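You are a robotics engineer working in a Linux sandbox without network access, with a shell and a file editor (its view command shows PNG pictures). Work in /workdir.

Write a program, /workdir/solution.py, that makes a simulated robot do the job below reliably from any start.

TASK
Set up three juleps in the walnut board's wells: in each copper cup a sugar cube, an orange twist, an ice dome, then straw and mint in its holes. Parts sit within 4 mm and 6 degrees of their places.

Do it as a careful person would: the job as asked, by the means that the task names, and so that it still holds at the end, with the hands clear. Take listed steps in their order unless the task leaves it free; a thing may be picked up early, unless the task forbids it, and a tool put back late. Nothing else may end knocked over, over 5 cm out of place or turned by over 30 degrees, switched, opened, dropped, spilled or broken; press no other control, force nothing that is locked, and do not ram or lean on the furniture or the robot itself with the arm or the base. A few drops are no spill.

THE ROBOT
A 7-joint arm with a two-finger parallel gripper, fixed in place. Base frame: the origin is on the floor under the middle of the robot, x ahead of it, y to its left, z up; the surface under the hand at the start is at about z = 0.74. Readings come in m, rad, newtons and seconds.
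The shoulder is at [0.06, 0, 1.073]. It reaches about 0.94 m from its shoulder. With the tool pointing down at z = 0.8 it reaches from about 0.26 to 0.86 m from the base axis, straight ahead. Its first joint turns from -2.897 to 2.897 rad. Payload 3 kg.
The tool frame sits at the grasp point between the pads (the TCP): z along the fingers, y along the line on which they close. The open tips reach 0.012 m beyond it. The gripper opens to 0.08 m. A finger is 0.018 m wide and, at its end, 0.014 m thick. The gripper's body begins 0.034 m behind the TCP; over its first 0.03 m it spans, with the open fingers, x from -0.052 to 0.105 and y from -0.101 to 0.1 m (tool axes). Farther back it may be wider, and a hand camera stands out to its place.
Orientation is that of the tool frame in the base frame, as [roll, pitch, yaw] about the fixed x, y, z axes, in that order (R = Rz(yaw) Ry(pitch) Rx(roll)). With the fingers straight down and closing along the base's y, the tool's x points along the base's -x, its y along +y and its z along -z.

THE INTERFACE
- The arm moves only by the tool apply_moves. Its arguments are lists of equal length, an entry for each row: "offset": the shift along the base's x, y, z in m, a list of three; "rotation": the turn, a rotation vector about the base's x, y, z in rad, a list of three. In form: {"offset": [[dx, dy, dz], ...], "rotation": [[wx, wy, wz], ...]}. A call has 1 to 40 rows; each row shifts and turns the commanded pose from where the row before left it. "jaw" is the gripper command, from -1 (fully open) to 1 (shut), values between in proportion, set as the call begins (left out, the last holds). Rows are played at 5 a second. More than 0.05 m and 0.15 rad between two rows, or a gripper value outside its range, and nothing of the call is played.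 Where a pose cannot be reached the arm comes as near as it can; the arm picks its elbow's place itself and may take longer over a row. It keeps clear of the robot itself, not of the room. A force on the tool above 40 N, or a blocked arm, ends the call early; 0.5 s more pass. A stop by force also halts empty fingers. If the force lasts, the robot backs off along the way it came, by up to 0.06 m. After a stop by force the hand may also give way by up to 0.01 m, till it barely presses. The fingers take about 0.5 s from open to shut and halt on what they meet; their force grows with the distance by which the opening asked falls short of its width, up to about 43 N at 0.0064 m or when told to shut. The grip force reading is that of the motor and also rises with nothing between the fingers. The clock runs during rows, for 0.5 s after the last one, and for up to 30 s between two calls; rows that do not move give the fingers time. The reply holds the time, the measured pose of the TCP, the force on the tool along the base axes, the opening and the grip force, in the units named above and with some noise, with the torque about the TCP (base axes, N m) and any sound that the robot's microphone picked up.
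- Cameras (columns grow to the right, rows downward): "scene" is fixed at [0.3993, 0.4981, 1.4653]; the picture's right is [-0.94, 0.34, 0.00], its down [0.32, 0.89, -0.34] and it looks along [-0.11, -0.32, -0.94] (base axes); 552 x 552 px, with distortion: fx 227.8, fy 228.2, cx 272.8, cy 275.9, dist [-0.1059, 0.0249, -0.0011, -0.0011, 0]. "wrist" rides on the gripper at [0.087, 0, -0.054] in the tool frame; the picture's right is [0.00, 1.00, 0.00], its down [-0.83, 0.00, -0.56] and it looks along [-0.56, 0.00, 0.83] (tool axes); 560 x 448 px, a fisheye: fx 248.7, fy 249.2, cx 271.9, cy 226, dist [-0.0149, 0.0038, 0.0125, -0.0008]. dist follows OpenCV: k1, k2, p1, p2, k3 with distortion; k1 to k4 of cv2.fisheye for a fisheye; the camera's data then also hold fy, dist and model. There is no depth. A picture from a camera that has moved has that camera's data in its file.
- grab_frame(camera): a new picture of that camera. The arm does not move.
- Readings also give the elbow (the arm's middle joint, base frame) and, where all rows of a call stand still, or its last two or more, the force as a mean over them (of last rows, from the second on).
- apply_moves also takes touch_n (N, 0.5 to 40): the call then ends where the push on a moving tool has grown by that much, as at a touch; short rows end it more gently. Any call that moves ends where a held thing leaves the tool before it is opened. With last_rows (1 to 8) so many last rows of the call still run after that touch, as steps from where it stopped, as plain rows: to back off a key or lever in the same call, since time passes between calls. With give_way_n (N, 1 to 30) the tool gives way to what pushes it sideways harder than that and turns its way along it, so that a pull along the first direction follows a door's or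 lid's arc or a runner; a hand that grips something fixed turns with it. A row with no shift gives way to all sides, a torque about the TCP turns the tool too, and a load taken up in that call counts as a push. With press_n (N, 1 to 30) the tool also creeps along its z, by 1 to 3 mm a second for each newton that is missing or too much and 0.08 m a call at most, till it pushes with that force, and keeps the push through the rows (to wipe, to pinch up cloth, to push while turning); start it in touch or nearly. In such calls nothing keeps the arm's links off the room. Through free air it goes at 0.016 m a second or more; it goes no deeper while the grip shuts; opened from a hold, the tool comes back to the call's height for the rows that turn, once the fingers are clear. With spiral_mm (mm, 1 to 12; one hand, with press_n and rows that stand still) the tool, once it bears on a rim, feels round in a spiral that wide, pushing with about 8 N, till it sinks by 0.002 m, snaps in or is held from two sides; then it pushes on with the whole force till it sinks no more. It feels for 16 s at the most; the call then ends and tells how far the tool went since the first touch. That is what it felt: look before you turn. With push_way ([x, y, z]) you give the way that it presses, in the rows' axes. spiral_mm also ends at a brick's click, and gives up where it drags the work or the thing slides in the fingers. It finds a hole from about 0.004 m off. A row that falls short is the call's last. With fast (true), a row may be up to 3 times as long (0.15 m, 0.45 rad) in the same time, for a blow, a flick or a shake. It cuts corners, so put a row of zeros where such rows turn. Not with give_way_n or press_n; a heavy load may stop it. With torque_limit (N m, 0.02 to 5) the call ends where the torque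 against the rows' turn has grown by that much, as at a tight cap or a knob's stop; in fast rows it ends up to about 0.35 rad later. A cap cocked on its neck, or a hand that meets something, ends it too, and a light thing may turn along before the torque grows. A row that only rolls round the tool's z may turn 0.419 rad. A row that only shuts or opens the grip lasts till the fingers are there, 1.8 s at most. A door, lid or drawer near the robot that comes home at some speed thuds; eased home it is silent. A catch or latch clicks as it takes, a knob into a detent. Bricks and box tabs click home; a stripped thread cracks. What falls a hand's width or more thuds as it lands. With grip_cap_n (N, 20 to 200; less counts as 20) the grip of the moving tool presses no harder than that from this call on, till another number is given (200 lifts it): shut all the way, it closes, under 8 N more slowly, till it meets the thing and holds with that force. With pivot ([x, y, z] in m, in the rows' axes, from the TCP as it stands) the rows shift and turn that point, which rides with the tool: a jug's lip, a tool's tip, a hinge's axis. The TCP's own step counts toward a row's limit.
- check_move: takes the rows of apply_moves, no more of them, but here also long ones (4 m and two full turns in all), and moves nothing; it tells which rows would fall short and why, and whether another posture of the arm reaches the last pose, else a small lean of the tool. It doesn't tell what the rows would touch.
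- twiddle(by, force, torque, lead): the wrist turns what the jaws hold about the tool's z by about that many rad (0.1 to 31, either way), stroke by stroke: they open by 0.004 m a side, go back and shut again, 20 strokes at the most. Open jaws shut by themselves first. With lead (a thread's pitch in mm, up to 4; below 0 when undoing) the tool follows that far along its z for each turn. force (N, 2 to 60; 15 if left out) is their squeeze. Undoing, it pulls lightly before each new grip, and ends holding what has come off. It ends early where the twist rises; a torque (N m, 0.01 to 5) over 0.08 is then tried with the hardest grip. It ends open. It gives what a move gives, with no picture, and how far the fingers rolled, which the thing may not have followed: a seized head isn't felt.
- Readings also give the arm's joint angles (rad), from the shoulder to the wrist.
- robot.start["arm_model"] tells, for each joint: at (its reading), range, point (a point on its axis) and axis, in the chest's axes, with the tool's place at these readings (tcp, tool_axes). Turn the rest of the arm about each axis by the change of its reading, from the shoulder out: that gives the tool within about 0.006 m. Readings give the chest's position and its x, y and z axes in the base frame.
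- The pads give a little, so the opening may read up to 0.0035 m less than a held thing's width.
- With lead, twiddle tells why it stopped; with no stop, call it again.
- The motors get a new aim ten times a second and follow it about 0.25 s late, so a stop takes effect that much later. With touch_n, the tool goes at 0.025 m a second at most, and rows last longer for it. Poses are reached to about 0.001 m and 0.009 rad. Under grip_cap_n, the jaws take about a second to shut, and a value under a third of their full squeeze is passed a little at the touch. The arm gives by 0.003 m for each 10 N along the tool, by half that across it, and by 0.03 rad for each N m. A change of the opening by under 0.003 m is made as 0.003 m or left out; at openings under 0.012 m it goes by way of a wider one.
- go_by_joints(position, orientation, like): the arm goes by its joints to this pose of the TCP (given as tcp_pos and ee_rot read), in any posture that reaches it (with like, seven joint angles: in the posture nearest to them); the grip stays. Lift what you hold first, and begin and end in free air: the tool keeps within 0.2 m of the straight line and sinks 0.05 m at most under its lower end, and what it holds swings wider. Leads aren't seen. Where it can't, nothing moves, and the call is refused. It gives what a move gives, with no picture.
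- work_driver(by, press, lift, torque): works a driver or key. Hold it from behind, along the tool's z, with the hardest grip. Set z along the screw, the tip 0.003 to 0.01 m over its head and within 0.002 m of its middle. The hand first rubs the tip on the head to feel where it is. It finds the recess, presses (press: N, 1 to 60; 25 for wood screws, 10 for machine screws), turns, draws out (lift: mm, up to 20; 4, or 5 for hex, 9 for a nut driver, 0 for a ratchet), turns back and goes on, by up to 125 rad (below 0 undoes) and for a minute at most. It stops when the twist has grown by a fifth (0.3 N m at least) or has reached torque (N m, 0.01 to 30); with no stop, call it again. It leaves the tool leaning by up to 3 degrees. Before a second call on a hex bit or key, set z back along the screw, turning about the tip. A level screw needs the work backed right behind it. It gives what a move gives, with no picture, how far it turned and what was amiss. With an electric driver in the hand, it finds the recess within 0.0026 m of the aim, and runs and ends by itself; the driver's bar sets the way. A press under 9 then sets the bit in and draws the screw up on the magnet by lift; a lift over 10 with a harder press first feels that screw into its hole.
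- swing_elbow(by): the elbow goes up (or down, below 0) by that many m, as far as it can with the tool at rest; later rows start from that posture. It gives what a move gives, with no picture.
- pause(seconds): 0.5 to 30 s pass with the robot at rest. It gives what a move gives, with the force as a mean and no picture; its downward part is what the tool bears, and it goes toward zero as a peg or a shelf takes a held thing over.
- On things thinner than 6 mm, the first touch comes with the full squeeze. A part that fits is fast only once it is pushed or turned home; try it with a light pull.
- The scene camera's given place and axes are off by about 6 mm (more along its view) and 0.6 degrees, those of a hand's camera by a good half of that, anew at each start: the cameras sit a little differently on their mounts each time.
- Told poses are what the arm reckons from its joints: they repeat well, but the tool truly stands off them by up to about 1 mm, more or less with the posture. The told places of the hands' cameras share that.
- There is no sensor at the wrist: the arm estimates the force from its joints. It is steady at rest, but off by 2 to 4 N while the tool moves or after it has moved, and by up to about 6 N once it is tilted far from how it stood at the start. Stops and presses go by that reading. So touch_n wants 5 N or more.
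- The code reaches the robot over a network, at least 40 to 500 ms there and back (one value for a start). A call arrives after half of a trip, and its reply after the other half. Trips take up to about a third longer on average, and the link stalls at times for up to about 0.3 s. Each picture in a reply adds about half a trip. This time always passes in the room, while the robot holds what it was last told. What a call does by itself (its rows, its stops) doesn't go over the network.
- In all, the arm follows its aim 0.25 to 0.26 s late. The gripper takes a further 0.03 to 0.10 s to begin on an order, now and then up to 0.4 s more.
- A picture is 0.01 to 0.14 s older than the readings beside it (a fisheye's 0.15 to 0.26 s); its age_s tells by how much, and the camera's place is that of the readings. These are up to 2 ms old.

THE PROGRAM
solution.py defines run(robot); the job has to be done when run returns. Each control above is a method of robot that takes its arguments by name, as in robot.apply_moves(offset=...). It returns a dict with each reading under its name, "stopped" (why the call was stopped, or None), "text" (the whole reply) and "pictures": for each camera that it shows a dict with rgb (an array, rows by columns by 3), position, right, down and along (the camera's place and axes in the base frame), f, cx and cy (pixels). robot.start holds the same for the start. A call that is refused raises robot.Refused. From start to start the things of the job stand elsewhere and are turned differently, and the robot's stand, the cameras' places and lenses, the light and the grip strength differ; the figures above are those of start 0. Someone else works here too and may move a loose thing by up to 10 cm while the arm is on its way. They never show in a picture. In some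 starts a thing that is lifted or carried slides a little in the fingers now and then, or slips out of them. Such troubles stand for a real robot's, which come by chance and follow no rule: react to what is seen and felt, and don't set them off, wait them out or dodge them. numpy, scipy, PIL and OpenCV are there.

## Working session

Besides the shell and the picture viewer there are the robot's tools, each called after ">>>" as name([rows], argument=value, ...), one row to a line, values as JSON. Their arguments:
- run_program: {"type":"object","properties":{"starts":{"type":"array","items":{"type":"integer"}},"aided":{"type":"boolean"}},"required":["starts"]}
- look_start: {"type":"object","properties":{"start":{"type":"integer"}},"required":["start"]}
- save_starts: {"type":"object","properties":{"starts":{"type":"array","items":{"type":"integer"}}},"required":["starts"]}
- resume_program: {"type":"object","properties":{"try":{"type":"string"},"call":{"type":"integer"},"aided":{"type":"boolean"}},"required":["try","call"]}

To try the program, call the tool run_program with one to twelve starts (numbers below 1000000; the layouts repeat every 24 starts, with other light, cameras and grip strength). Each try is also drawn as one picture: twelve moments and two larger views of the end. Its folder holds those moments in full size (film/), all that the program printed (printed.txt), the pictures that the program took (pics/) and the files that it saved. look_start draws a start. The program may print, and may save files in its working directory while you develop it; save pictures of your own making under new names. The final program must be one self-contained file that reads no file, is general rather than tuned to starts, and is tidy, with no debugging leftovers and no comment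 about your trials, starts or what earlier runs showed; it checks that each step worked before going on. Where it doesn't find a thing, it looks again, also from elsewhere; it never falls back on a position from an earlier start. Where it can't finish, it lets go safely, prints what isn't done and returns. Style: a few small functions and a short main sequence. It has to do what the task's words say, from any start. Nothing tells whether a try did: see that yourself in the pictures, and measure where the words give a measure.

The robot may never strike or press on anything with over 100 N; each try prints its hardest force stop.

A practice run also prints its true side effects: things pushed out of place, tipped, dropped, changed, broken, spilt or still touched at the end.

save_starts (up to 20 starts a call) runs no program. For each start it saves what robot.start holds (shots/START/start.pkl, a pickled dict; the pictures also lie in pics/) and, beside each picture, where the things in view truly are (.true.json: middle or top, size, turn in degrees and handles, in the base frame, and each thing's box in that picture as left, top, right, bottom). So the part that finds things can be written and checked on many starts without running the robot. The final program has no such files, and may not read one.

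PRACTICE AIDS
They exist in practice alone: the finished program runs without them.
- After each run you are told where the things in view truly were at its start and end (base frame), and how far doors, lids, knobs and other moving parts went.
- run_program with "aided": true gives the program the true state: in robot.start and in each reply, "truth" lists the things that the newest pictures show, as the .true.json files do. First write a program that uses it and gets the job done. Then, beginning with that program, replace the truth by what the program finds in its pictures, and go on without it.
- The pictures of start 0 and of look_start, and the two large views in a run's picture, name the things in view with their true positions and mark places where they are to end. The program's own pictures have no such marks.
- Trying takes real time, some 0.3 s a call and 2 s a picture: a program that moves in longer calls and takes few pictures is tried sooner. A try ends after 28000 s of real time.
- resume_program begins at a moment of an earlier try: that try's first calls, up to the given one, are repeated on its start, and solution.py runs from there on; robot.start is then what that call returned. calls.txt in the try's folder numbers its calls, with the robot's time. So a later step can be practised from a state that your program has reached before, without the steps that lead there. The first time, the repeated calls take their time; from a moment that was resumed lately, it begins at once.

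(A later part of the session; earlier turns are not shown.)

>>> run_program(starts=[100,101,102,103,104,105,106,107,108,109,110,111], aided=true)

```text
start 100: the program ran to its end; ended at 2046 s after 1312 calls; force stops 0; side effects: none; picture: runs/043_start100/film.png
truly, at the start (base frame, m): walnut serving board middle [0.136, 0.569, 0.751], turned -131.0 degrees; copper julep cup middle [0.076, 0.782, 0.787], turned -175.0 degrees; white sugar cube middle [0.261, 0.444, 0.751], turned -32.0 degrees; orange twist middle [0.3, 0.419, 0.751], turned -38.0 degrees; crushed ice dome middle [0.252, 0.78, 0.784], turned -45.0 degrees; black paper straw middle [0.498, 0.664, 0.808], turned -54.0 degrees; mint stalk middle [0.402, 0.443, 0.749], turned 150.0 degrees; copper julep cup middle [-0.044, 0.709, 0.787], turned -87.0 degrees; white sugar cube middle [0.287, 0.483, 0.751], turned -25.0 degrees; orange twist middle [0.325, 0.459, 0.751], turned -32.0 degrees; crushed ice dome middle [0.315, 0.718, 0.784], turned -45.0 degrees; black paper straw middle [0.528, 0.623, 0.808], turned -54.0 degrees; mint stalk middle [0.468, 0.583, 0.78], turned -175.0 degrees; copper julep cup middle [0.187, 0.844, 0.787], turned 48.0 degrees; white sugar cube middle [0.312, 0.523, 0.751], turned -18.0 degrees; orange twist middle [0.351, 0.498, 0.751], turned -26.0 degrees
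truly, at the end (base frame, m): walnut serving board middle [0.136, 0.569, 0.751], turned -131.0 degrees; copper julep cup middle [0.079, 0.503, 0.799], turned 55.0 degrees; crushed ice dome middle [0.252, 0.78, 0.784], turned -45.0 degrees; black paper straw middle [0.128, 0.558, 0.881], turned 14.0 degrees; mint stalk middle [0.09, 0.514, 0.881], turned -154.0 degrees; copper julep cup middle [0.137, 0.568, 0.799], turned 127.0 degrees; crushed ice dome middle [0.137, 0.568, 0.837], turned -130.0 degrees; black paper straw middle [0.521, 0.685, 0.743], turned 33.0 degrees; mint stalk middle [0.468, 0.582, 0.78], turned -175.0 degrees; copper julep cup middle [0.218, 0.929, 0.787], turned 37.0 degrees; white sugar cube middle [0.312, 0.524, 0.751], turned -19.0 degrees; orange twist middle [0.351, 0.499, 0.751], turned -27.0 degrees; crushed ice dome middle [0.08, 0.503, 0.837], turned -130.0 degrees; black paper straw middle [0.072, 0.493, 0.881], turned 173.0 degrees; mint stalk middle [0.425, 0.739, 0.749], turned 28.0 degrees; sugar dish middle [0.307, 0.472, 0.744], turned 58.0 degrees

start 101: the program ran to its end; ended at 1866 s after 1395 calls; force stops 3, the hardest at 54 N; side effects: none; picture: runs/043_start101/film.png
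truly, at the start (base frame, m): walnut serving board middle [0.562, 0.126, 0.751], turned -89.0 degrees; copper julep cup middle [0.521, 0.361, 0.787], turned -82.0 degrees; white sugar cube middle [0.55, -0.085, 0.751], turned -87.0 degrees; orange twist middle [0.552, -0.131, 0.751], turned -93.0 degrees; crushed ice dome middle [0.68, 0.223, 0.784], turned -90.0 degrees; black paper straw middle [0.757, -0.059, 0.808], turned -85.0 degrees; mint stalk middle [0.389, 0.132, 0.749], turned -152.0 degrees; copper julep cup middle [0.606, 0.34, 0.787], turned -85.0 degrees; white sugar cube middle [0.597, -0.082, 0.751], turned -80.0 degrees; orange twist middle [0.599, -0.128, 0.751], turned -87.0 degrees; crushed ice dome middle [0.68, 0.135, 0.784], turned -90.0 degrees; black paper straw middle [0.762, -0.109, 0.808], turned -85.0 degrees; mint stalk middle [0.754, 0.01, 0.754], turned 42.0 degrees; copper julep cup middle [0.745, 0.345, 0.787], turned -84.0 degrees; white sugar cube middle [0.643, -0.08, 0.751], turned -73.0 degrees; orange twist middle [0.646, -0.126, 0.751], turned -81.0 degrees
truly, at the end (base frame, m): walnut serving board middle [0.562, 0.127, 0.751], turned -90.0 degrees; copper julep cup middle [0.565, 0.134, 0.804], turned 150.0 degrees; white sugar cube middle [0.55, -0.085, 0.751], turned -87.0 degrees; orange twist middle [0.552, -0.131, 0.751], turned -93.0 degrees; crushed ice dome middle [0.682, 0.232, 0.784], turned -89.0 degrees; black paper straw middle [0.757, -0.059, 0.808], turned -85.0 degrees; mint stalk middle [0.389, 0.132, 0.749], turned -152.0 degrees; copper julep cup middle [0.562, 0.038, 0.799], turned 168.0 degrees; white sugar cube middle [0.597, -0.082, 0.751], turned -80.0 degrees; orange twist middle [0.599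, -0.128, 0.751], turned -87.0 degrees; crushed ice dome middle [0.676, 0.092, 0.784], turned -80.0 degrees; black paper straw middle [0.762, -0.109, 0.808], turned -85.0 degrees; mint stalk middle [0.754, 0.01, 0.754], turned 42.0 degrees; copper julep cup middle [0.664, 0.168, 0.775], turned -80.0 degrees; white sugar cube middle [0.643, -0.08, 0.751], turned -73.0 degrees; orange twist middle [0.646, -0.126, 0.751], turned -81.0 degrees

start 102: the program ran to its end; ended at 1727 s after 1174 calls; force stops 0; side effects: none; picture: runs/043_start102/film.png
truly, at the start (base frame, m): walnut serving board middle [0.435, 0.186, 0.751], turned -178.0 degrees; copper julep cup middle [0.425, 0.311, 0.787], turned 74.0 degrees; white sugar cube middle [0.528, 0.044, 0.751], turned -86.0 degrees; orange twist middle [0.532, -0.002, 0.751], turned -92.0 degrees; crushed ice dome middle [0.665, 0.323, 0.784], turned -93.0 degrees; black paper straw middle [0.741, 0.036, 0.808], turned -88.0 degrees; mint stalk middle [0.468, 0.052, 0.749], turned -3.0 degrees; copper julep cup middle [0.758, 0.155, 0.787], turned 89.0 degrees; white sugar cube middle [0.575, 0.047, 0.751], turned -79.0 degrees; orange twist middle [0.579, 0.001, 0.751], turned -86.0 degrees; crushed ice dome middle [0.661, 0.235, 0.784], turned -93.0 degrees; black paper straw middle [0.742, -0.014, 0.808], turned -88.0 degrees; mint stalk middle [0.864, -0.061, 0.8], turned -89.0 degrees; copper julep cup middle [0.758, 0.419, 0.787], turned -169.0 degrees; white sugar cube middle [0.622, 0.051, 0.751], turned -72.0 degrees; orange twist middle [0.625, 0.005, 0.751], turned -80.0 degrees
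truly, at the end (base frame, m): walnut serving board middle [0.435, 0.186, 0.751], turned -178.0 degrees; copper julep cup middle [0.436, 0.185, 0.799], turned -104.0 degrees; crushed ice dome middle [0.525, 0.189, 0.837], turned -178.0 degrees; black paper straw middle [0.336, 0.184, 0.881], turned 37.0 degrees; mint stalk middle [0.365, 0.183, 0.881], turned -87.0 degrees; copper julep cup middle [0.348, 0.184, 0.799], turned -119.0 degrees; crushed ice dome middle [0.437, 0.185, 0.837], turned -178.0 degrees; black paper straw middle [0.424, 0.185, 0.882], turned 46.0 degrees; mint stalk middle [0.447, 0.186, 0.881], turned 69.0 degrees; copper julep cup middle [0.524, 0.189, 0.799], turned 12.0 degrees; crushed ice dome middle [0.35, 0.184, 0.837], turned -178.0 degrees; black paper straw middle [0.514, 0.188, 0.881], turned 93.0 degrees; mint stalk middle [0.791, 0.045, 0.757], turned -136.0 degrees; sugar dish middle [0.578, 0.024, 0.744], turned 4.0 degrees; ice pan middle [0.661, 0.235, 0.745], turned -93.0 degrees; green bitters bottle middle [0.53, 0.485, 0.792], turned -90.0 degrees

start 103: the program ran to its end; ended at 2367 s after 1567 calls; force stops 0; side effects: none; picture: runs/043_start103/film.png
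truly, at the start (base frame, m): walnut serving board middle [0.456, 0.103, 0.751], turned -179.0 degrees; copper julep cup middle [0.491, 0.297, 0.787], turned 166.0 degrees; white sugar cube middle [0.546, -0.044, 0.751], turned -90.0 degrees; orange twist middle [0.546, -0.09, 0.751], turned -96.0 degrees; crushed ice dome middle [0.68, 0.273, 0.784], turned -90.0 degrees; black paper straw middle [0.785, -0.009, 0.808], turned -91.0 degrees; mint stalk middle [0.759, 0.083, 0.752], turned -75.0 degrees; copper julep cup middle [0.52, 0.401, 0.787], turned -146.0 degrees; white sugar cube middle [0.593, -0.044, 0.751], turned -83.0 degrees; orange twist middle [0.593, -0.09, 0.751], turned -90.0 degrees; crushed ice dome middle [0.68, 0.185, 0.784], turned -90.0 degrees; black paper straw middle [0.784, -0.059, 0.808], turned -91.0 degrees; mint stalk middle [0.663, 0.035, 0.749], turned -113.0 degrees; copper julep cup middle [0.714, 0.409, 0.787], turned 86.0 degrees; white sugar cube middle [0.64, -0.044, 0.751], turned -76.0 degrees; orange twist middle [0.64, -0.09, 0.751], turned -84.0 degrees
truly, at the end (base frame, m): walnut serving board middle [0.456, 0.103, 0.751], turned -179.0 degrees; copper julep cup middle [0.368, 0.101, 0.799], turned -16.0 degrees; crushed ice dome middle [0.545, 0.105, 0.837], turned -178.0 degrees; black paper straw middle [0.354, 0.101, 0.881], turned -71.0 degrees; mint stalk middle [0.377, 0.099, 0.881], turned -7.0 degrees; copper julep cup middle [0.457, 0.103, 0.799], turned 5.0 degrees; crushed ice dome middle [0.368, 0.102, 0.837], turned -179.0 degrees; black paper straw middle [0.532, 0.104, 0.881], turned 90.0 degrees; mint stalk middle [0.555, 0.105, 0.881], turned 163.0 degrees; copper julep cup middle [0.545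, 0.104, 0.799], turned -95.0 degrees; crushed ice dome middle [0.455, 0.103, 0.837], turned -178.0 degrees; black paper straw middle [0.443, 0.102, 0.881], turned 38.0 degrees; mint stalk middle [0.471, 0.106, 0.881], turned -88.0 degrees; sugar dish middle [0.593, -0.067, 0.744], turned 0.0 degrees; ice pan middle [0.68, 0.185, 0.745], turned -90.0 degrees; green olive middle [0.527, -0.168, 0.756], turned -90.0 degrees

start 104: the program ran to its end; ended at 2345 s after 1476 calls; force stops 0; side effects: none; picture: runs/043_start104/film.png
truly, at the start (base frame, m): walnut serving board middle [0.427, 0.016, 0.751], turned 169.0 degrees; copper julep cup middle [0.416, 0.203, 0.787], turned 150.0 degrees; white sugar cube middle [0.568, -0.122, 0.751], turned -92.0 degrees; orange twist middle [0.566, -0.168, 0.751], turned -98.0 degrees; crushed ice dome middle [0.669, 0.18, 0.784], turned -87.0 degrees; black paper straw middle [0.769, -0.107, 0.808], turned -80.0 degrees; mint stalk middle [0.431, -0.156, 0.749], turned -161.0 degrees; copper julep cup middle [0.524, 0.185, 0.787], turned -70.0 degrees; white sugar cube middle [0.615, -0.123, 0.751], turned -85.0 degrees; orange twist middle [0.613, -0.169, 0.751], turned -92.0 degrees; crushed ice dome middle [0.673, 0.092, 0.784], turned -87.0 degrees; black paper straw middle [0.778, -0.156, 0.808], turned -80.0 degrees; mint stalk middle [0.767, 0.191, 0.749], turned 113.0 degrees; copper julep cup middle [0.743, 0.339, 0.787], turned 39.0 degrees; white sugar cube middle [0.662, -0.125, 0.751], turned -78.0 degrees; orange twist middle [0.66, -0.171, 0.751], turned -86.0 degrees
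truly, at the end (base frame, m): walnut serving board middle [0.427, 0.016, 0.751], turned 169.0 degrees; copper julep cup middle [0.427, 0.016, 0.799], turned 139.0 degrees; crushed ice dome middle [0.341, 0.034, 0.837], turned -11.0 degrees; black paper straw middle [0.354, 0.032, 0.881], turned 118.0 degrees; mint stalk middle [0.5, 0.002, 0.881], turned 110.0 degrees; copper julep cup middle [0.514, -0.001, 0.799], turned -82.0 degrees; crushed ice dome middle [0.515, -0.001, 0.837], turned -11.0 degrees; black paper straw middle [0.438, 0.014, 0.881], turned -158.0 degrees; mint stalk middle [0.416, 0.016, 0.881], turned -120.0 degrees; copper julep cup middle [0.341, 0.034, 0.799], turned 120.0 degrees; white sugar cube middle [0.662, -0.125, 0.751], turned -78.0 degrees; orange twist middle [0.66, -0.171, 0.751], turned -86.0 degrees; crushed ice dome middle [0.426, 0.017, 0.837], turned -14.0 degrees; black paper straw middle [0.526, -0.002, 0.881], turned -120.0 degrees; mint stalk middle [0.768, -0.039, 0.749], turned -143.0 degrees; sugar dish middle [0.614, -0.146, 0.744], turned -2.0 degrees

start 105: the program ran to its end; ended at 2018 s after 1679 calls; force stops 0; side effects: none; picture: runs/043_start105/film.png
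truly, at the start (base frame, m): walnut serving board middle [0.249, 0.427, 0.751], turned -2.0 degrees; copper julep cup middle [0.072, 0.625, 0.787], turned -43.0 degrees; white sugar cube middle [0.467, 0.365, 0.751], turned -45.0 degrees; orange twist middle [0.499, 0.332, 0.751], turned -51.0 degrees; crushed ice dome middle [0.343, 0.682, 0.784], turned -47.0 degrees; black paper straw middle [0.601, 0.537, 0.808], turned -49.0 degrees; mint stalk middle [0.528, 0.638, 0.749], turned 48.0 degrees; copper julep cup middle [0.239, 0.719, 0.787], turned -47.0 degrees; white sugar cube middle [0.5, 0.398, 0.751], turned -38.0 degrees; orange twist middle [0.532, 0.366, 0.751], turned -45.0 degrees; crushed ice dome middle [0.403, 0.618, 0.784], turned -47.0 degrees; black paper straw middle [0.634, 0.499, 0.808], turned -49.0 degrees; mint stalk middle [0.364, 0.29, 0.749], turned 164.0 degrees; copper julep cup middle [0.308, 0.775, 0.787], turned -59.0 degrees; white sugar cube middle [0.533, 0.431, 0.751], turned -31.0 degrees; orange twist middle [0.566, 0.399, 0.751], turned -39.0 degrees
truly, at the end (base frame, m): walnut serving board middle [0.249, 0.427, 0.751], turned -2.0 degrees; copper julep cup middle [0.249, 0.427, 0.799], turned -60.0 degrees; crushed ice dome middle [0.249, 0.427, 0.837], turned -1.0 degrees; black paper straw middle [0.174, 0.431, 0.881], turned 179.0 degrees; mint stalk middle [0.528, 0.638, 0.749], turned 48.0 degrees; copper julep cup middle [0.337, 0.425, 0.799], turned -109.0 degrees; crushed ice dome middle [0.162, 0.43, 0.837], turned -1.0 degrees; black paper straw middle [0.35, 0.423, 0.881], turned -153.0 degrees; mint stalk middle [0.453, 0.168, 0.749], turned 164.0 degrees; copper julep cup middle [0.161, 0.429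, 0.799], turned -76.0 degrees; crushed ice dome middle [0.337, 0.424, 0.837], turned -1.0 degrees; black paper straw middle [0.262, 0.427, 0.881], turned -46.0 degrees; mint stalk middle [0.637, 0.537, 0.749], turned 43.0 degrees; ice pan middle [0.403, 0.618, 0.745], turned -47.0 degrees; sugar dish middle [0.516, 0.382, 0.744], turned 45.0 degrees

start 106: the program ran to its end; ended at 2398 s after 1662 calls; force stops 0; side effects: none; picture: runs/043_start106/film.png
truly, at the start (base frame, m): walnut serving board middle [0.461, 0.079, 0.751], turned 7.0 degrees; copper julep cup middle [0.528, 0.343, 0.787], turned 29.0 degrees; white sugar cube middle [0.55, -0.063, 0.751], turned -86.0 degrees; orange twist middle [0.553, -0.109, 0.751], turned -92.0 degrees; crushed ice dome middle [0.68, 0.223, 0.784], turned -90.0 degrees; black paper straw middle [0.77, -0.058, 0.808], turned -82.0 degrees; mint stalk middle [0.59, 0.252, 0.749], turned -61.0 degrees; copper julep cup middle [0.443, 0.244, 0.787], turned 142.0 degrees; white sugar cube middle [0.597, -0.06, 0.751], turned -79.0 degrees; orange twist middle [0.6, -0.106, 0.751], turned -86.0 degrees; crushed ice dome middle [0.68, 0.135, 0.784], turned -90.0 degrees; black paper straw middle [0.777, -0.108, 0.808], turned -82.0 degrees; mint stalk middle [0.402, -0.078, 0.749], turned -89.0 degrees; copper julep cup middle [0.777, 0.204, 0.787], turned 91.0 degrees; white sugar cube middle [0.644, -0.057, 0.751], turned -72.0 degrees; orange twist middle [0.647, -0.103, 0.751], turned -80.0 degrees
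truly, at the end (base frame, m): walnut serving board middle [0.461, 0.079, 0.751], turned 7.0 degrees; copper julep cup middle [0.462, -0.035, 0.767], turned 145.0 degrees; crushed ice dome middle [0.374, -0.116, 0.766], turned 115.0 degrees; black paper straw middle [0.398, 0.108, 0.765], turned -122.0 degrees; mint stalk middle [0.391, -0.095, 0.783], turned 149.0 degrees; copper julep cup middle [0.373, 0.068, 0.799], turned -31.0 degrees; crushed ice dome middle [0.789, 0.185, 0.766], turned -110.0 degrees; black paper straw middle [0.436, 0.112, 0.765], turned 31.0 degrees; mint stalk middle [0.382, 0.067, 0.881], turned 92.0 degrees; copper julep cup middle [0.517, 0.039, 0.788], turned 18.0 degrees; white sugar cube middle [0.41, -0.078, 0.747], turned 173.0 degrees; crushed ice dome middle [0.372, 0.069, 0.837], turned -175.0 degrees; black paper straw middle [0.359, 0.068, 0.882], turned -29.0 degrees; mint stalk middle [0.44, 0.026, 0.774], turned -6.0 degrees; sugar dish middle [0.599, -0.083, 0.744], turned 4.0 degrees; ice pan middle [0.68, 0.135, 0.745], turned -90.0 degrees

start 107: the program ran to its end; ended at 2757 s after 2288 calls; force stops 0; side effects: none; picture: runs/043_start107/film.png
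truly, at the start (base frame, m): walnut serving board middle [0.391, 0.549, 0.751], turned -44.0 degrees; copper julep cup middle [0.152, 0.554, 0.787], turned -23.0 degrees; white sugar cube middle [0.503, 0.392, 0.751], turned -44.0 degrees; orange twist middle [0.536, 0.36, 0.751], turned -50.0 degrees; crushed ice dome middle [0.394, 0.709, 0.784], turned -45.0 degrees; black paper straw middle [0.653, 0.576, 0.808], turned -44.0 degrees; mint stalk middle [0.597, 0.617, 0.754], turned 86.0 degrees; copper julep cup middle [0.261, 0.509, 0.787], turned 10.0 degrees; white sugar cube middle [0.536, 0.426, 0.751], turned -37.0 degrees; orange twist middle [0.569, 0.393, 0.751], turned -44.0 degrees; crushed ice dome middle [0.456, 0.647, 0.784], turned -45.0 degrees; black paper straw middle [0.69, 0.541, 0.808], turned -44.0 degrees; mint stalk middle [0.655, 0.44, 0.753], turned -135.0 degrees; copper julep cup middle [0.22, 0.706, 0.787], turned 44.0 degrees; white sugar cube middle [0.569, 0.459, 0.751], turned -30.0 degrees; orange twist middle [0.602, 0.427, 0.751], turned -38.0 degrees
truly, at the end (base frame, m): walnut serving board middle [0.391, 0.549, 0.751], turned -44.0 degrees; copper julep cup middle [0.453, 0.487, 0.799], turned -57.0 degrees; crushed ice dome middle [0.453, 0.488, 0.837], turned -44.0 degrees; black paper straw middle [0.462, 0.48, 0.881], turned 172.0 degrees; mint stalk middle [0.597, 0.618, 0.754], turned 85.0 degrees; copper julep cup middle [0.39, 0.549, 0.799], turned -60.0 degrees; crushed ice dome middle [0.39, 0.55, 0.837], turned -44.0 degrees; black paper straw middle [0.768, 0.234, 0.747], turned -74.0 degrees; mint stalk middle [0.677, 0.452, 0.749], turned -129.0 degrees; copper julep cup middle [0.474, 0.566,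 0.777], turned -124.0 degrees; white sugar cube middle [0.578, 0.471, 0.751], turned -25.0 degrees; orange twist middle [0.612, 0.442, 0.751], turned -35.0 degrees; crushed ice dome middle [0.502, 0.614, 0.784], turned -53.0 degrees; black paper straw middle [0.775, 0.557, 0.765], turned -45.0 degrees; mint stalk middle [0.449, 0.497, 0.881], turned 65.0 degrees; ice pan middle [0.457, 0.647, 0.745], turned -45.0 degrees

start 108: the program ran to its end; ended at 1983 s after 1406 calls; force stops 0; side effects: none; picture: runs/043_start108/film.png
truly, at the start (base frame, m): walnut serving board middle [0.369, 0.46, 0.751], turned -48.0 degrees; copper julep cup middle [0.191, 0.61, 0.787], turned -102.0 degrees; white sugar cube middle [0.509, 0.341, 0.751], turned -45.0 degrees; orange twist middle [0.541, 0.309, 0.751], turned -51.0 degrees; crushed ice dome middle [0.404, 0.636, 0.784], turned -51.0 degrees; black paper straw middle [0.657, 0.493, 0.808], turned -48.0 degrees; mint stalk middle [0.461, 0.72, 0.749], turned 40.0 degrees; copper julep cup middle [0.271, 0.686, 0.787], turned 142.0 degrees; white sugar cube middle [0.542, 0.375, 0.751], turned -38.0 degrees; orange twist middle [0.574, 0.342, 0.751], turned -45.0 degrees; crushed ice dome middle [0.46, 0.568, 0.784], turned -51.0 degrees; black paper straw middle [0.69, 0.456, 0.808], turned -48.0 degrees; mint stalk middle [0.379, 0.28, 0.749], turned -123.0 degrees; copper julep cup middle [0.346, 0.784, 0.787], turned 22.0 degrees; white sugar cube middle [0.575, 0.408, 0.751], turned -31.0 degrees; orange twist middle [0.607, 0.375, 0.751], turned -39.0 degrees
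truly, at the end (base frame, m): walnut serving board middle [0.368, 0.46, 0.751], turned -48.0 degrees; copper julep cup middle [0.369, 0.459, 0.799], turned -151.0 degrees; crushed ice dome middle [0.428, 0.394, 0.837], turned -48.0 degrees; black paper straw middle [0.537, 0.501, 0.752], turned -131.0 degrees; mint stalk middle [0.362, 0.466, 0.881], turned -3.0 degrees; copper julep cup middle [0.427, 0.394, 0.799], turned 35.0 degrees; crushed ice dome middle [0.309, 0.525, 0.837], turned -48.0 degrees; black paper straw middle [0.596, 0.389, 0.75], turned 92.0 degrees; mint stalk middle [0.415, 0.404, 0.881], turned 72.0 degrees; copper julep cup middle [0.31, 0.525, 0.799], turned -72.0 degrees; crushed ice dome middle [0.369, 0.459, 0.837], turned -48.0 degrees; black paper straw middle [0.436, 0.385, 0.881], turned -84.0 degrees; mint stalk middle [0.617, 0.562, 0.749], turned 66.0 degrees; ice pan middle [0.46, 0.568, 0.745], turned -51.0 degrees; sugar dish middle [0.561, 0.361, 0.744], turned 45.0 degrees

start 109: the program ran to its end; ended at 2801 s after 1750 calls; force stops 0; side effects: none; picture: runs/043_start109/film.png
truly, at the start (base frame, m): walnut serving board middle [0.2, 0.469, 0.751], turned -131.0 degrees; copper julep cup middle [0.132, 0.613, 0.787], turned -85.0 degrees; white sugar cube middle [0.417, 0.364, 0.751], turned -42.0 degrees; orange twist middle [0.451, 0.333, 0.751], turned -48.0 degrees; crushed ice dome middle [0.322, 0.706, 0.784], turned -49.0 degrees; black paper straw middle [0.575, 0.582, 0.808], turned -39.0 degrees; mint stalk middle [0.294, 0.389, 0.749], turned 150.0 degrees; copper julep cup middle [0.174, 0.754, 0.787], turned -22.0 degrees; white sugar cube middle [0.448, 0.399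, 0.751], turned -35.0 degrees; orange twist middle [0.482, 0.368, 0.751], turned -42.0 degrees; crushed ice dome middle [0.38, 0.64, 0.784], turned -49.0 degrees; black paper straw middle [0.614, 0.551, 0.808], turned -39.0 degrees; mint stalk middle [0.414, 0.718, 0.749], turned -125.0 degrees; copper julep cup middle [0.261, 0.804, 0.787], turned -130.0 degrees; white sugar cube middle [0.48, 0.433, 0.751], turned -28.0 degrees; orange twist middle [0.514, 0.402, 0.751], turned -36.0 degrees
truly, at the end (base frame, m): walnut serving board middle [0.2, 0.469, 0.751], turned -131.0 degrees; copper julep cup middle [0.201, 0.469, 0.799], turned 145.0 degrees; orange twist middle [0.267, 0.528, 0.777], turned -130.0 degrees; crushed ice dome middle [0.199, 0.469, 0.837], turned -130.0 degrees; black paper straw middle [0.134, 0.394, 0.881], turned -167.0 degrees; mint stalk middle [0.211, 0.479, 0.881], turned -41.0 degrees; copper julep cup middle [0.143, 0.403, 0.799], turned 59.0 degrees; crushed ice dome middle [0.143, 0.403, 0.837], turned -131.0 degrees; black paper straw middle [0.191, 0.46, 0.881], turned -166.0 degrees; mint stalk middle [0.15, 0.416, 0.881], turned -41.0 degrees; copper julep cup middle [0.258, 0.536, 0.799], turned 8.0 degrees; crushed ice dome middle [0.426, 0.566, 0.77], turned 0.0 degrees; black paper straw middle [0.653, 0.519, 0.808], turned -39.0 degrees; mint stalk middle [0.624, 0.481, 0.808], turned -39.0 degrees; ice pan middle [0.38, 0.639, 0.745], turned -49.0 degrees; green bitters bottle middle [0.067, 0.753, 0.792], turned -45.0 degrees

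start 110: the program ran to its end; ended at 2327 s after 1535 calls; force stops 0; side effects: none; picture: runs/043_start110/film.png
truly, at the start (base frame, m): walnut serving board middle [0.34, 0.497, 0.751], turned -44.0 degrees; copper julep cup middle [0.211, 0.687, 0.787], turned 23.0 degrees; white sugar cube middle [0.519, 0.393, 0.751], turned -41.0 degrees; orange twist middle [0.554, 0.362, 0.751], turned -47.0 degrees; crushed ice dome middle [0.394, 0.709, 0.784], turned -45.0 degrees; black paper straw middle [0.651, 0.561, 0.808], turned -46.0 degrees; mint stalk middle [0.338, 0.322, 0.749], turned 71.0 degrees; copper julep cup middle [0.29, 0.739, 0.787], turned 148.0 degrees; white sugar cube middle [0.55, 0.428, 0.751], turned -34.0 degrees; orange twist middle [0.585, 0.397, 0.751], turned -41.0 degrees; crushed ice dome middle [0.456, 0.647, 0.784], turned -45.0 degrees; black paper straw middle [0.685, 0.525, 0.808], turned -46.0 degrees; mint stalk middle [0.468, 0.243, 0.749], turned -22.0 degrees; copper julep cup middle [0.353, 0.827, 0.787], turned 87.0 degrees; white sugar cube middle [0.582, 0.463, 0.751], turned -27.0 degrees; orange twist middle [0.616, 0.432, 0.751], turned -35.0 degrees
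truly, at the end (base frame, m): walnut serving board middle [0.34, 0.497, 0.751], turned -44.0 degrees; copper julep cup middle [0.34, 0.497, 0.799], turned -21.0 degrees; crushed ice dome middle [0.276, 0.56, 0.837], turned -44.0 degrees; black paper straw middle [0.455, 0.44, 0.765], turned -170.0 degrees; mint stalk middle [0.393, 0.445, 0.881], turned 77.0 degrees; copper julep cup middle [0.403, 0.436, 0.799], turned 103.0 degrees; crushed ice dome middle [0.404, 0.435, 0.837], turned -47.0 degrees; black paper straw middle [0.351, 0.488, 0.882], turned -80.0 degrees; mint stalk middle [0.336, 0.506, 0.881], turned -74.0 degrees; copper julep cup middle [0.277, 0.559, 0.799], turned -77.0 degrees; crushed ice dome middle [0.341, 0.497, 0.837], turned -44.0 degrees; black paper straw middle [0.413, 0.426, 0.881], turned -79.0 degrees; mint stalk middle [0.269, 0.566, 0.881], turned 2.0 degrees; ice pan middle [0.457, 0.648, 0.745], turned -45.0 degrees; sugar dish middle [0.569, 0.416, 0.744], turned 49.0 degrees

start 111: the program ran to its end; ended at 2010 s after 1447 calls; force stops 0; side effects: jl mint0 broken; picture: runs/043_start111/film.png
truly, at the start (base frame, m): walnut serving board middle [0.562, 0.17, 0.751], turned -89.0 degrees; copper julep cup middle [0.733, 0.383, 0.787], turned -68.0 degrees; white sugar cube middle [0.555, -0.009, 0.751], turned -92.0 degrees; orange twist middle [0.553, -0.055, 0.751], turned -98.0 degrees; crushed ice dome middle [0.676, 0.275, 0.784], turned -88.0 degrees; black paper straw middle [0.767, 0.007, 0.808], turned -94.0 degrees; mint stalk middle [0.449, -0.068, 0.749], turned 178.0 degrees; copper julep cup middle [0.614, 0.375, 0.787], turned 14.0 degrees; white sugar cube middle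 [0.602, -0.01, 0.751], turned -85.0 degrees; orange twist middle [0.6, -0.056, 0.751], turned -92.0 degrees; crushed ice dome middle [0.68, 0.187, 0.784], turned -88.0 degrees; black paper straw middle [0.764, -0.043, 0.808], turned -94.0 degrees; mint stalk middle [0.42, 0.144, 0.749], turned 3.0 degrees; copper julep cup middle [0.428, 0.324, 0.787], turned -38.0 degrees; white sugar cube middle [0.649, -0.012, 0.751], turned -78.0 degrees; orange twist middle [0.647, -0.058, 0.751], turned -86.0 degrees
truly, at the end (base frame, m): walnut serving board middle [0.562, 0.17, 0.751], turned -89.0 degrees; copper julep cup middle [0.563, 0.083, 0.799], turned -156.0 degrees; crushed ice dome middle [0.562, 0.17, 0.837], turned -90.0 degrees; black paper straw middle [0.564, 0.07, 0.881], turned 128.0 degrees; mint stalk middle [0.563, 0.098, 0.881], turned -111.0 degrees; copper julep cup middle [0.559, 0.259, 0.799], turned -89.0 degrees; crushed ice dome middle [0.564, 0.082, 0.837], turned -88.0 degrees; black paper straw middle [0.562, 0.158, 0.881], turned 147.0 degrees; mint stalk middle [0.562, 0.186, 0.881], turned -43.0 degrees; copper julep cup middle [0.561, 0.171, 0.799], turned -127.0 degrees; crushed ice dome middle [0.56, 0.26, 0.837], turned -89.0 degrees; black paper straw middle [0.56, 0.248, 0.881], turned 163.0 degrees; mint stalk middle [0.56, 0.27, 0.881], turned 79.0 degrees; ice pan middle [0.68, 0.187, 0.745], turned -88.0 degrees; sugar dish middle [0.603, -0.033, 0.744], turned -2.0 degrees; leaflet middle [0.905, 0.173, 0.873], turned -92.0 degrees
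```

```bash
cd /workdir && ls && wc -l src/*.py && cat lg.sh && cat mk.sh && cat exp/log.py
```

```text
base.py
cam.py
data
dev.py
ed.py
exp
lg.sh
mk.sh
old
pics
runs
shots
solution.py
src
src_v1
start0
survey_prog.py
t1.py
t10.py
t11.py
t12.py
t13.py
t14.py
t15.py
t16.py
t2.py
t20.py
t21.py
t22.py
t23.py
t24.py
t25.py
t26.py
t27.py
t28.py
t29.py
t3.py
t30.py
t31.py
t32.py
t33.py
t34.py
t4.py
t5.py
t6.py
t7.py
t8.py
t9.py
tools_show.py
toy
v
vv.py
vw.py
  178 src/a_geom.py
  150 src/b_arm.py
  148 src/c_pic.py
   97 src/d_cal.py
  213 src/e_find.py
  201 src/f_stick.py
  135 src/g_room.py
  108 src/h_plan.py
  172 src/i_hand.py
  106 src/j_count.py
  325 src/k_job.py
 1833 total
#!/bin/bash
# usage: lg.sh run_dir [from-pattern] [to-pattern]
sed -e 's/stopped in row \([0-9]*\): the force on the tool changed.*as the tool got/touch r\1/; s/; the commanded pose is now the measured one//; s/TRUE vs seat: true-est/T/; s/true-est/t-e/; s/  */ /g; s/\[ /[/g' runs/$1/log.txt | awk '{$2="";print}' | awk '{k=$0; sub(/^[0-9]+ +/,"",k); if(k!=p)print; p=k}' | cut -c1-170
#!/bin/bash
# usage: mk.sh extra.py  -> solution.py = src/* + extra
cat src/*.py "$@" > solution.py


# ---------------------------------------------------------------- development log
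import pickle, sys, traceback, time
np.set_printoptions(linewidth=200, suppress=True, precision=1)
LOG = dict(frames=[], events=[], calls=[], tag=[], truth={})
_out = open('log.txt', 'w')
def say(*a):
    _print('%4d %6.1f' % (len(LOG['calls']), LOG['calls'][-1]['time_s'] if LOG['calls'] else 0), *a, file=_out, flush=True)
_print = print
def print(*a):
    say('PRINT', *a)
NAMES = {'copper cup': 'cup', 'sugar cube': 'cube', 'orange twist': 'twist', 'ice dome': 'dome', 'straw': 'straw', 'mint stalk': 'mint', 'walnut board': 'board'}
def true_of(part, at=None):
    at = part.middle if at is None else at
    T = [t for t in LOG.get('T', []) if NAMES[part.kind.name] in t['name'] and 'block' not in t['name']]
    return min(T, key=lambda t: np.linalg.norm(t['centre'] - at), default=None)
def versus(part):
    t = true_of(part)
    if t is None: return 'no truth'
    return 'true-est %s yaw %.0f tilt %d' % ((t['centre'] - part.middle) * 1e3, np.degrees(wrap(np.radians(t['yaw']) - part.yaw, 2 * np.pi / part.kind.turns)), t['tilt'])
class Spy:
    def __init__(s, robot): s.r = robot; s.start = robot.start; s.Refused = robot.Refused
    def __getattr__(s, name):
        f = getattr(s.r, name)
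        def call(**k):
            r = f(**k)
            LOG['calls'].append({**{q: r.get(q) for q in ('time_s', 'tcp_pos', 'ee_rot', 'contact_force', 'grip_width', 'finger_force', 'stopped', 'joint angles', 'sound')}, 'name': name, 'tag': '/'.join(LOG['tag'])})
            if r.get('time_s') is None: LOG['calls'][-1]['time_s'] = LOG['calls'][-2]['time_s']
            if name == 'grab_frame': LOG['T'] = r.get('truth', [])
            if r.get('stopped'): say('STOP', '/'.join(LOG['tag']), r['stopped'][:150], r.get('contact_force'), r.get('tcp_pos'))
            if name not in ('grab_frame', 'apply_moves'): say('CALL', name, r['text'][:100].replace('\n', ' '))
            elif 'short' in r['text']: say('SHORT', '/'.join(LOG['tag']), r['text'][:160].replace('\n', ' '))
            if r.get('sound'): say('SOUND', r['sound'])
            return r
        return call
def traced(name, after=None, owner=None):
    f = getattr(owner, name) if owner else globals()[name]
    def g(*a, **k):
        LOG['tag'].append(name)
        try: r = f(*a, **k)
        finally: LOG['tag'].pop()
        if after: after(r, *a, **k)
        return r
    setattr(owner, name, g) if owner else globals().__setitem__(name, g)
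def _frame(r, hand):
    rec = dict(call=len(LOG['calls']), p=hand.pose.p, R=hand.pose.R, width=hand.width, tag='/'.join(LOG['tag']), truth=LOG['T'], step=LOG.get('step'),
               load=hand.load and hand.load.kind.name, held=hand.load and tuple(hand.held), cam={k: v for k, v in r[0].items() if k != 'rgb'})
    LOG['frames'].append(rec); LOG['mount'], LOG['white'] = hand.mount, hand.white
    if hand.load:
        q = Part(hand.load.kind, [0, 0, 0]); q.pose = hand.pose @ hand.held; t = true_of(q)
        if t: say('   held', rec['tag'], 'off', (t['centre'] - q.middle) @ hand.pose.R * 1e3, 'tilt %d/%.0f' % (t['tilt'], np.degrees(np.arccos(min(q.way[2], 1)))), 'yaw %.0f' % np.degrees(wrap(np.radians(t['yaw']) - q.yaw, 2 * np.pi / q.kind.turns)), 'w %.1f f %.1f' % (hand.width * 1e3, hand.squeeze), 'level', turn_vector(q.pose.R @ turn(-q.yaw * UP))[:2] * 1e3 if q.way[2] > 0.99 else '')
def _inspect(r, counter, kind, well):
    seat = counter.seat(kind, well); q = Part(kind, seat.p, bearing(seat.R[:, 0]))
    say('   inspect', kind.name, well, 'TRUE vs seat:', versus(q), '| seen', r and ('foot %s mid %s yaw %.1f tilt %.1f q %.2f' % ((r.foot - seat.p) @ seat.R * 1e3, (r.middle - q.middle) @ seat.R * 1e3, np.degrees(wrap(r.yaw - q.yaw, 2 * np.pi / kind.turns)), np.degrees(np.arccos(r.way[2])), r.quality)))
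    LOG['events'].append(('inspect', len(LOG['frames']), kind.name, well, tuple(seat), true_of(q)))
def _survey(c, hand):
    say('survey mount', hand.mount * 1e3, [(NAMES[k.name], sum(p.kind is k for p in c.loose)) for k in KINDS[1:]], 'board %.0f' % np.degrees(wrap(c.board.yaw - c.far + np.pi / 2)))
    LOG['counter'] = c
traced('frame', _frame, Hand)
traced('survey', _survey)
traced('inspect', _inspect)
traced('look_closely', lambda r, c, part, *a: say('   close', versus(part)))
traced('plan', lambda r, c, part, *a, **k: LOG['tag'][-1:] == ['lay_out'] or say('   plan', part.middle * 1e3, '%.1f' % r[0], '' if r[1] is None else 'tilt %.2f' % np.arccos(-r[1].R[2, 2])), Counter)
traced('look_about', lambda r, c, kind, spot: say('   about', [p.middle * 1e3 for p in c.loose if p.kind is kind]), Counter)
traced('still_shows', lambda r, *a: r or say('   NOT THERE'))
traced('fit_held_cup', lambda r, pic, pose: say('   fit_cup q %.2f' % r.quality, 'moved', (r.foot - pose.p) @ pic.tool.R * 1e3, versus(r)))
def _level(r, h, axes): say('   level', (h.pose.R[:, 2] - axes[:, 2]) * 1e3, (told_axes(LOG['frames'][-1]['cam']).T @ tool_from_camera(h.sights)[0])[:, 2] * 1e3 - axes[:, 2] * 1e3)
traced('level', _level, Hand)
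traced('settle', lambda r, h, goal, *a: say('   settle', (goal.p - (h.pose @ h.held).p)[:2] * 1e3), Hand)
traced('pinch_lightly', lambda r, h, *a: say('   pinch', r, h.width, h.squeeze), Hand)
traced('grip', None, Hand)
traced('fit_held', lambda r, pic, kind, pose: say('   fit_held q %.2f' % r.quality, 'moved', (r.foot - pose.p) @ pic.tool.R * 1e3, versus(r)))
traced('lay_out', lambda r, *a: say('   laid out'))
for _n in ('take', 'fetch', 'set_in', 'drop_in', 'thread_in', 'stand_up', 'recover', 'measure_load', 'put_back', 'reseat', 'set_down'): traced(_n)
_fit = fit
def fit(counter, kind, well):
    LOG['step'] = (kind.name, well); say('FIT', kind.name, well); return _fit(counter, kind, well)
_run = run
def run(robot):
    t = time.time()
    try: _run(Spy(robot))
    except Exception: say(traceback.format_exc()); _print('CRASH')
    say('END real %.0f' % (time.time() - t))
    c = LOG.pop('counter', None)
    if c: LOG.update(middle=c.middle, far=c.far, fixed=c.hand.relief.fixed, counter_map=c.hand.relief.counter, seats={(k.name, w): tuple(c.seat(k, w)) for k in KINDS[1:] for w in range(3) if c.host(k, w)})
    LOG['sights'] = c and c.hand.sights
    LOG['start'] = {k: v for k, v in robot.start.items() if k != 'pictures'}
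    pickle.dump(LOG, open('log.pkl', 'wb'))
```

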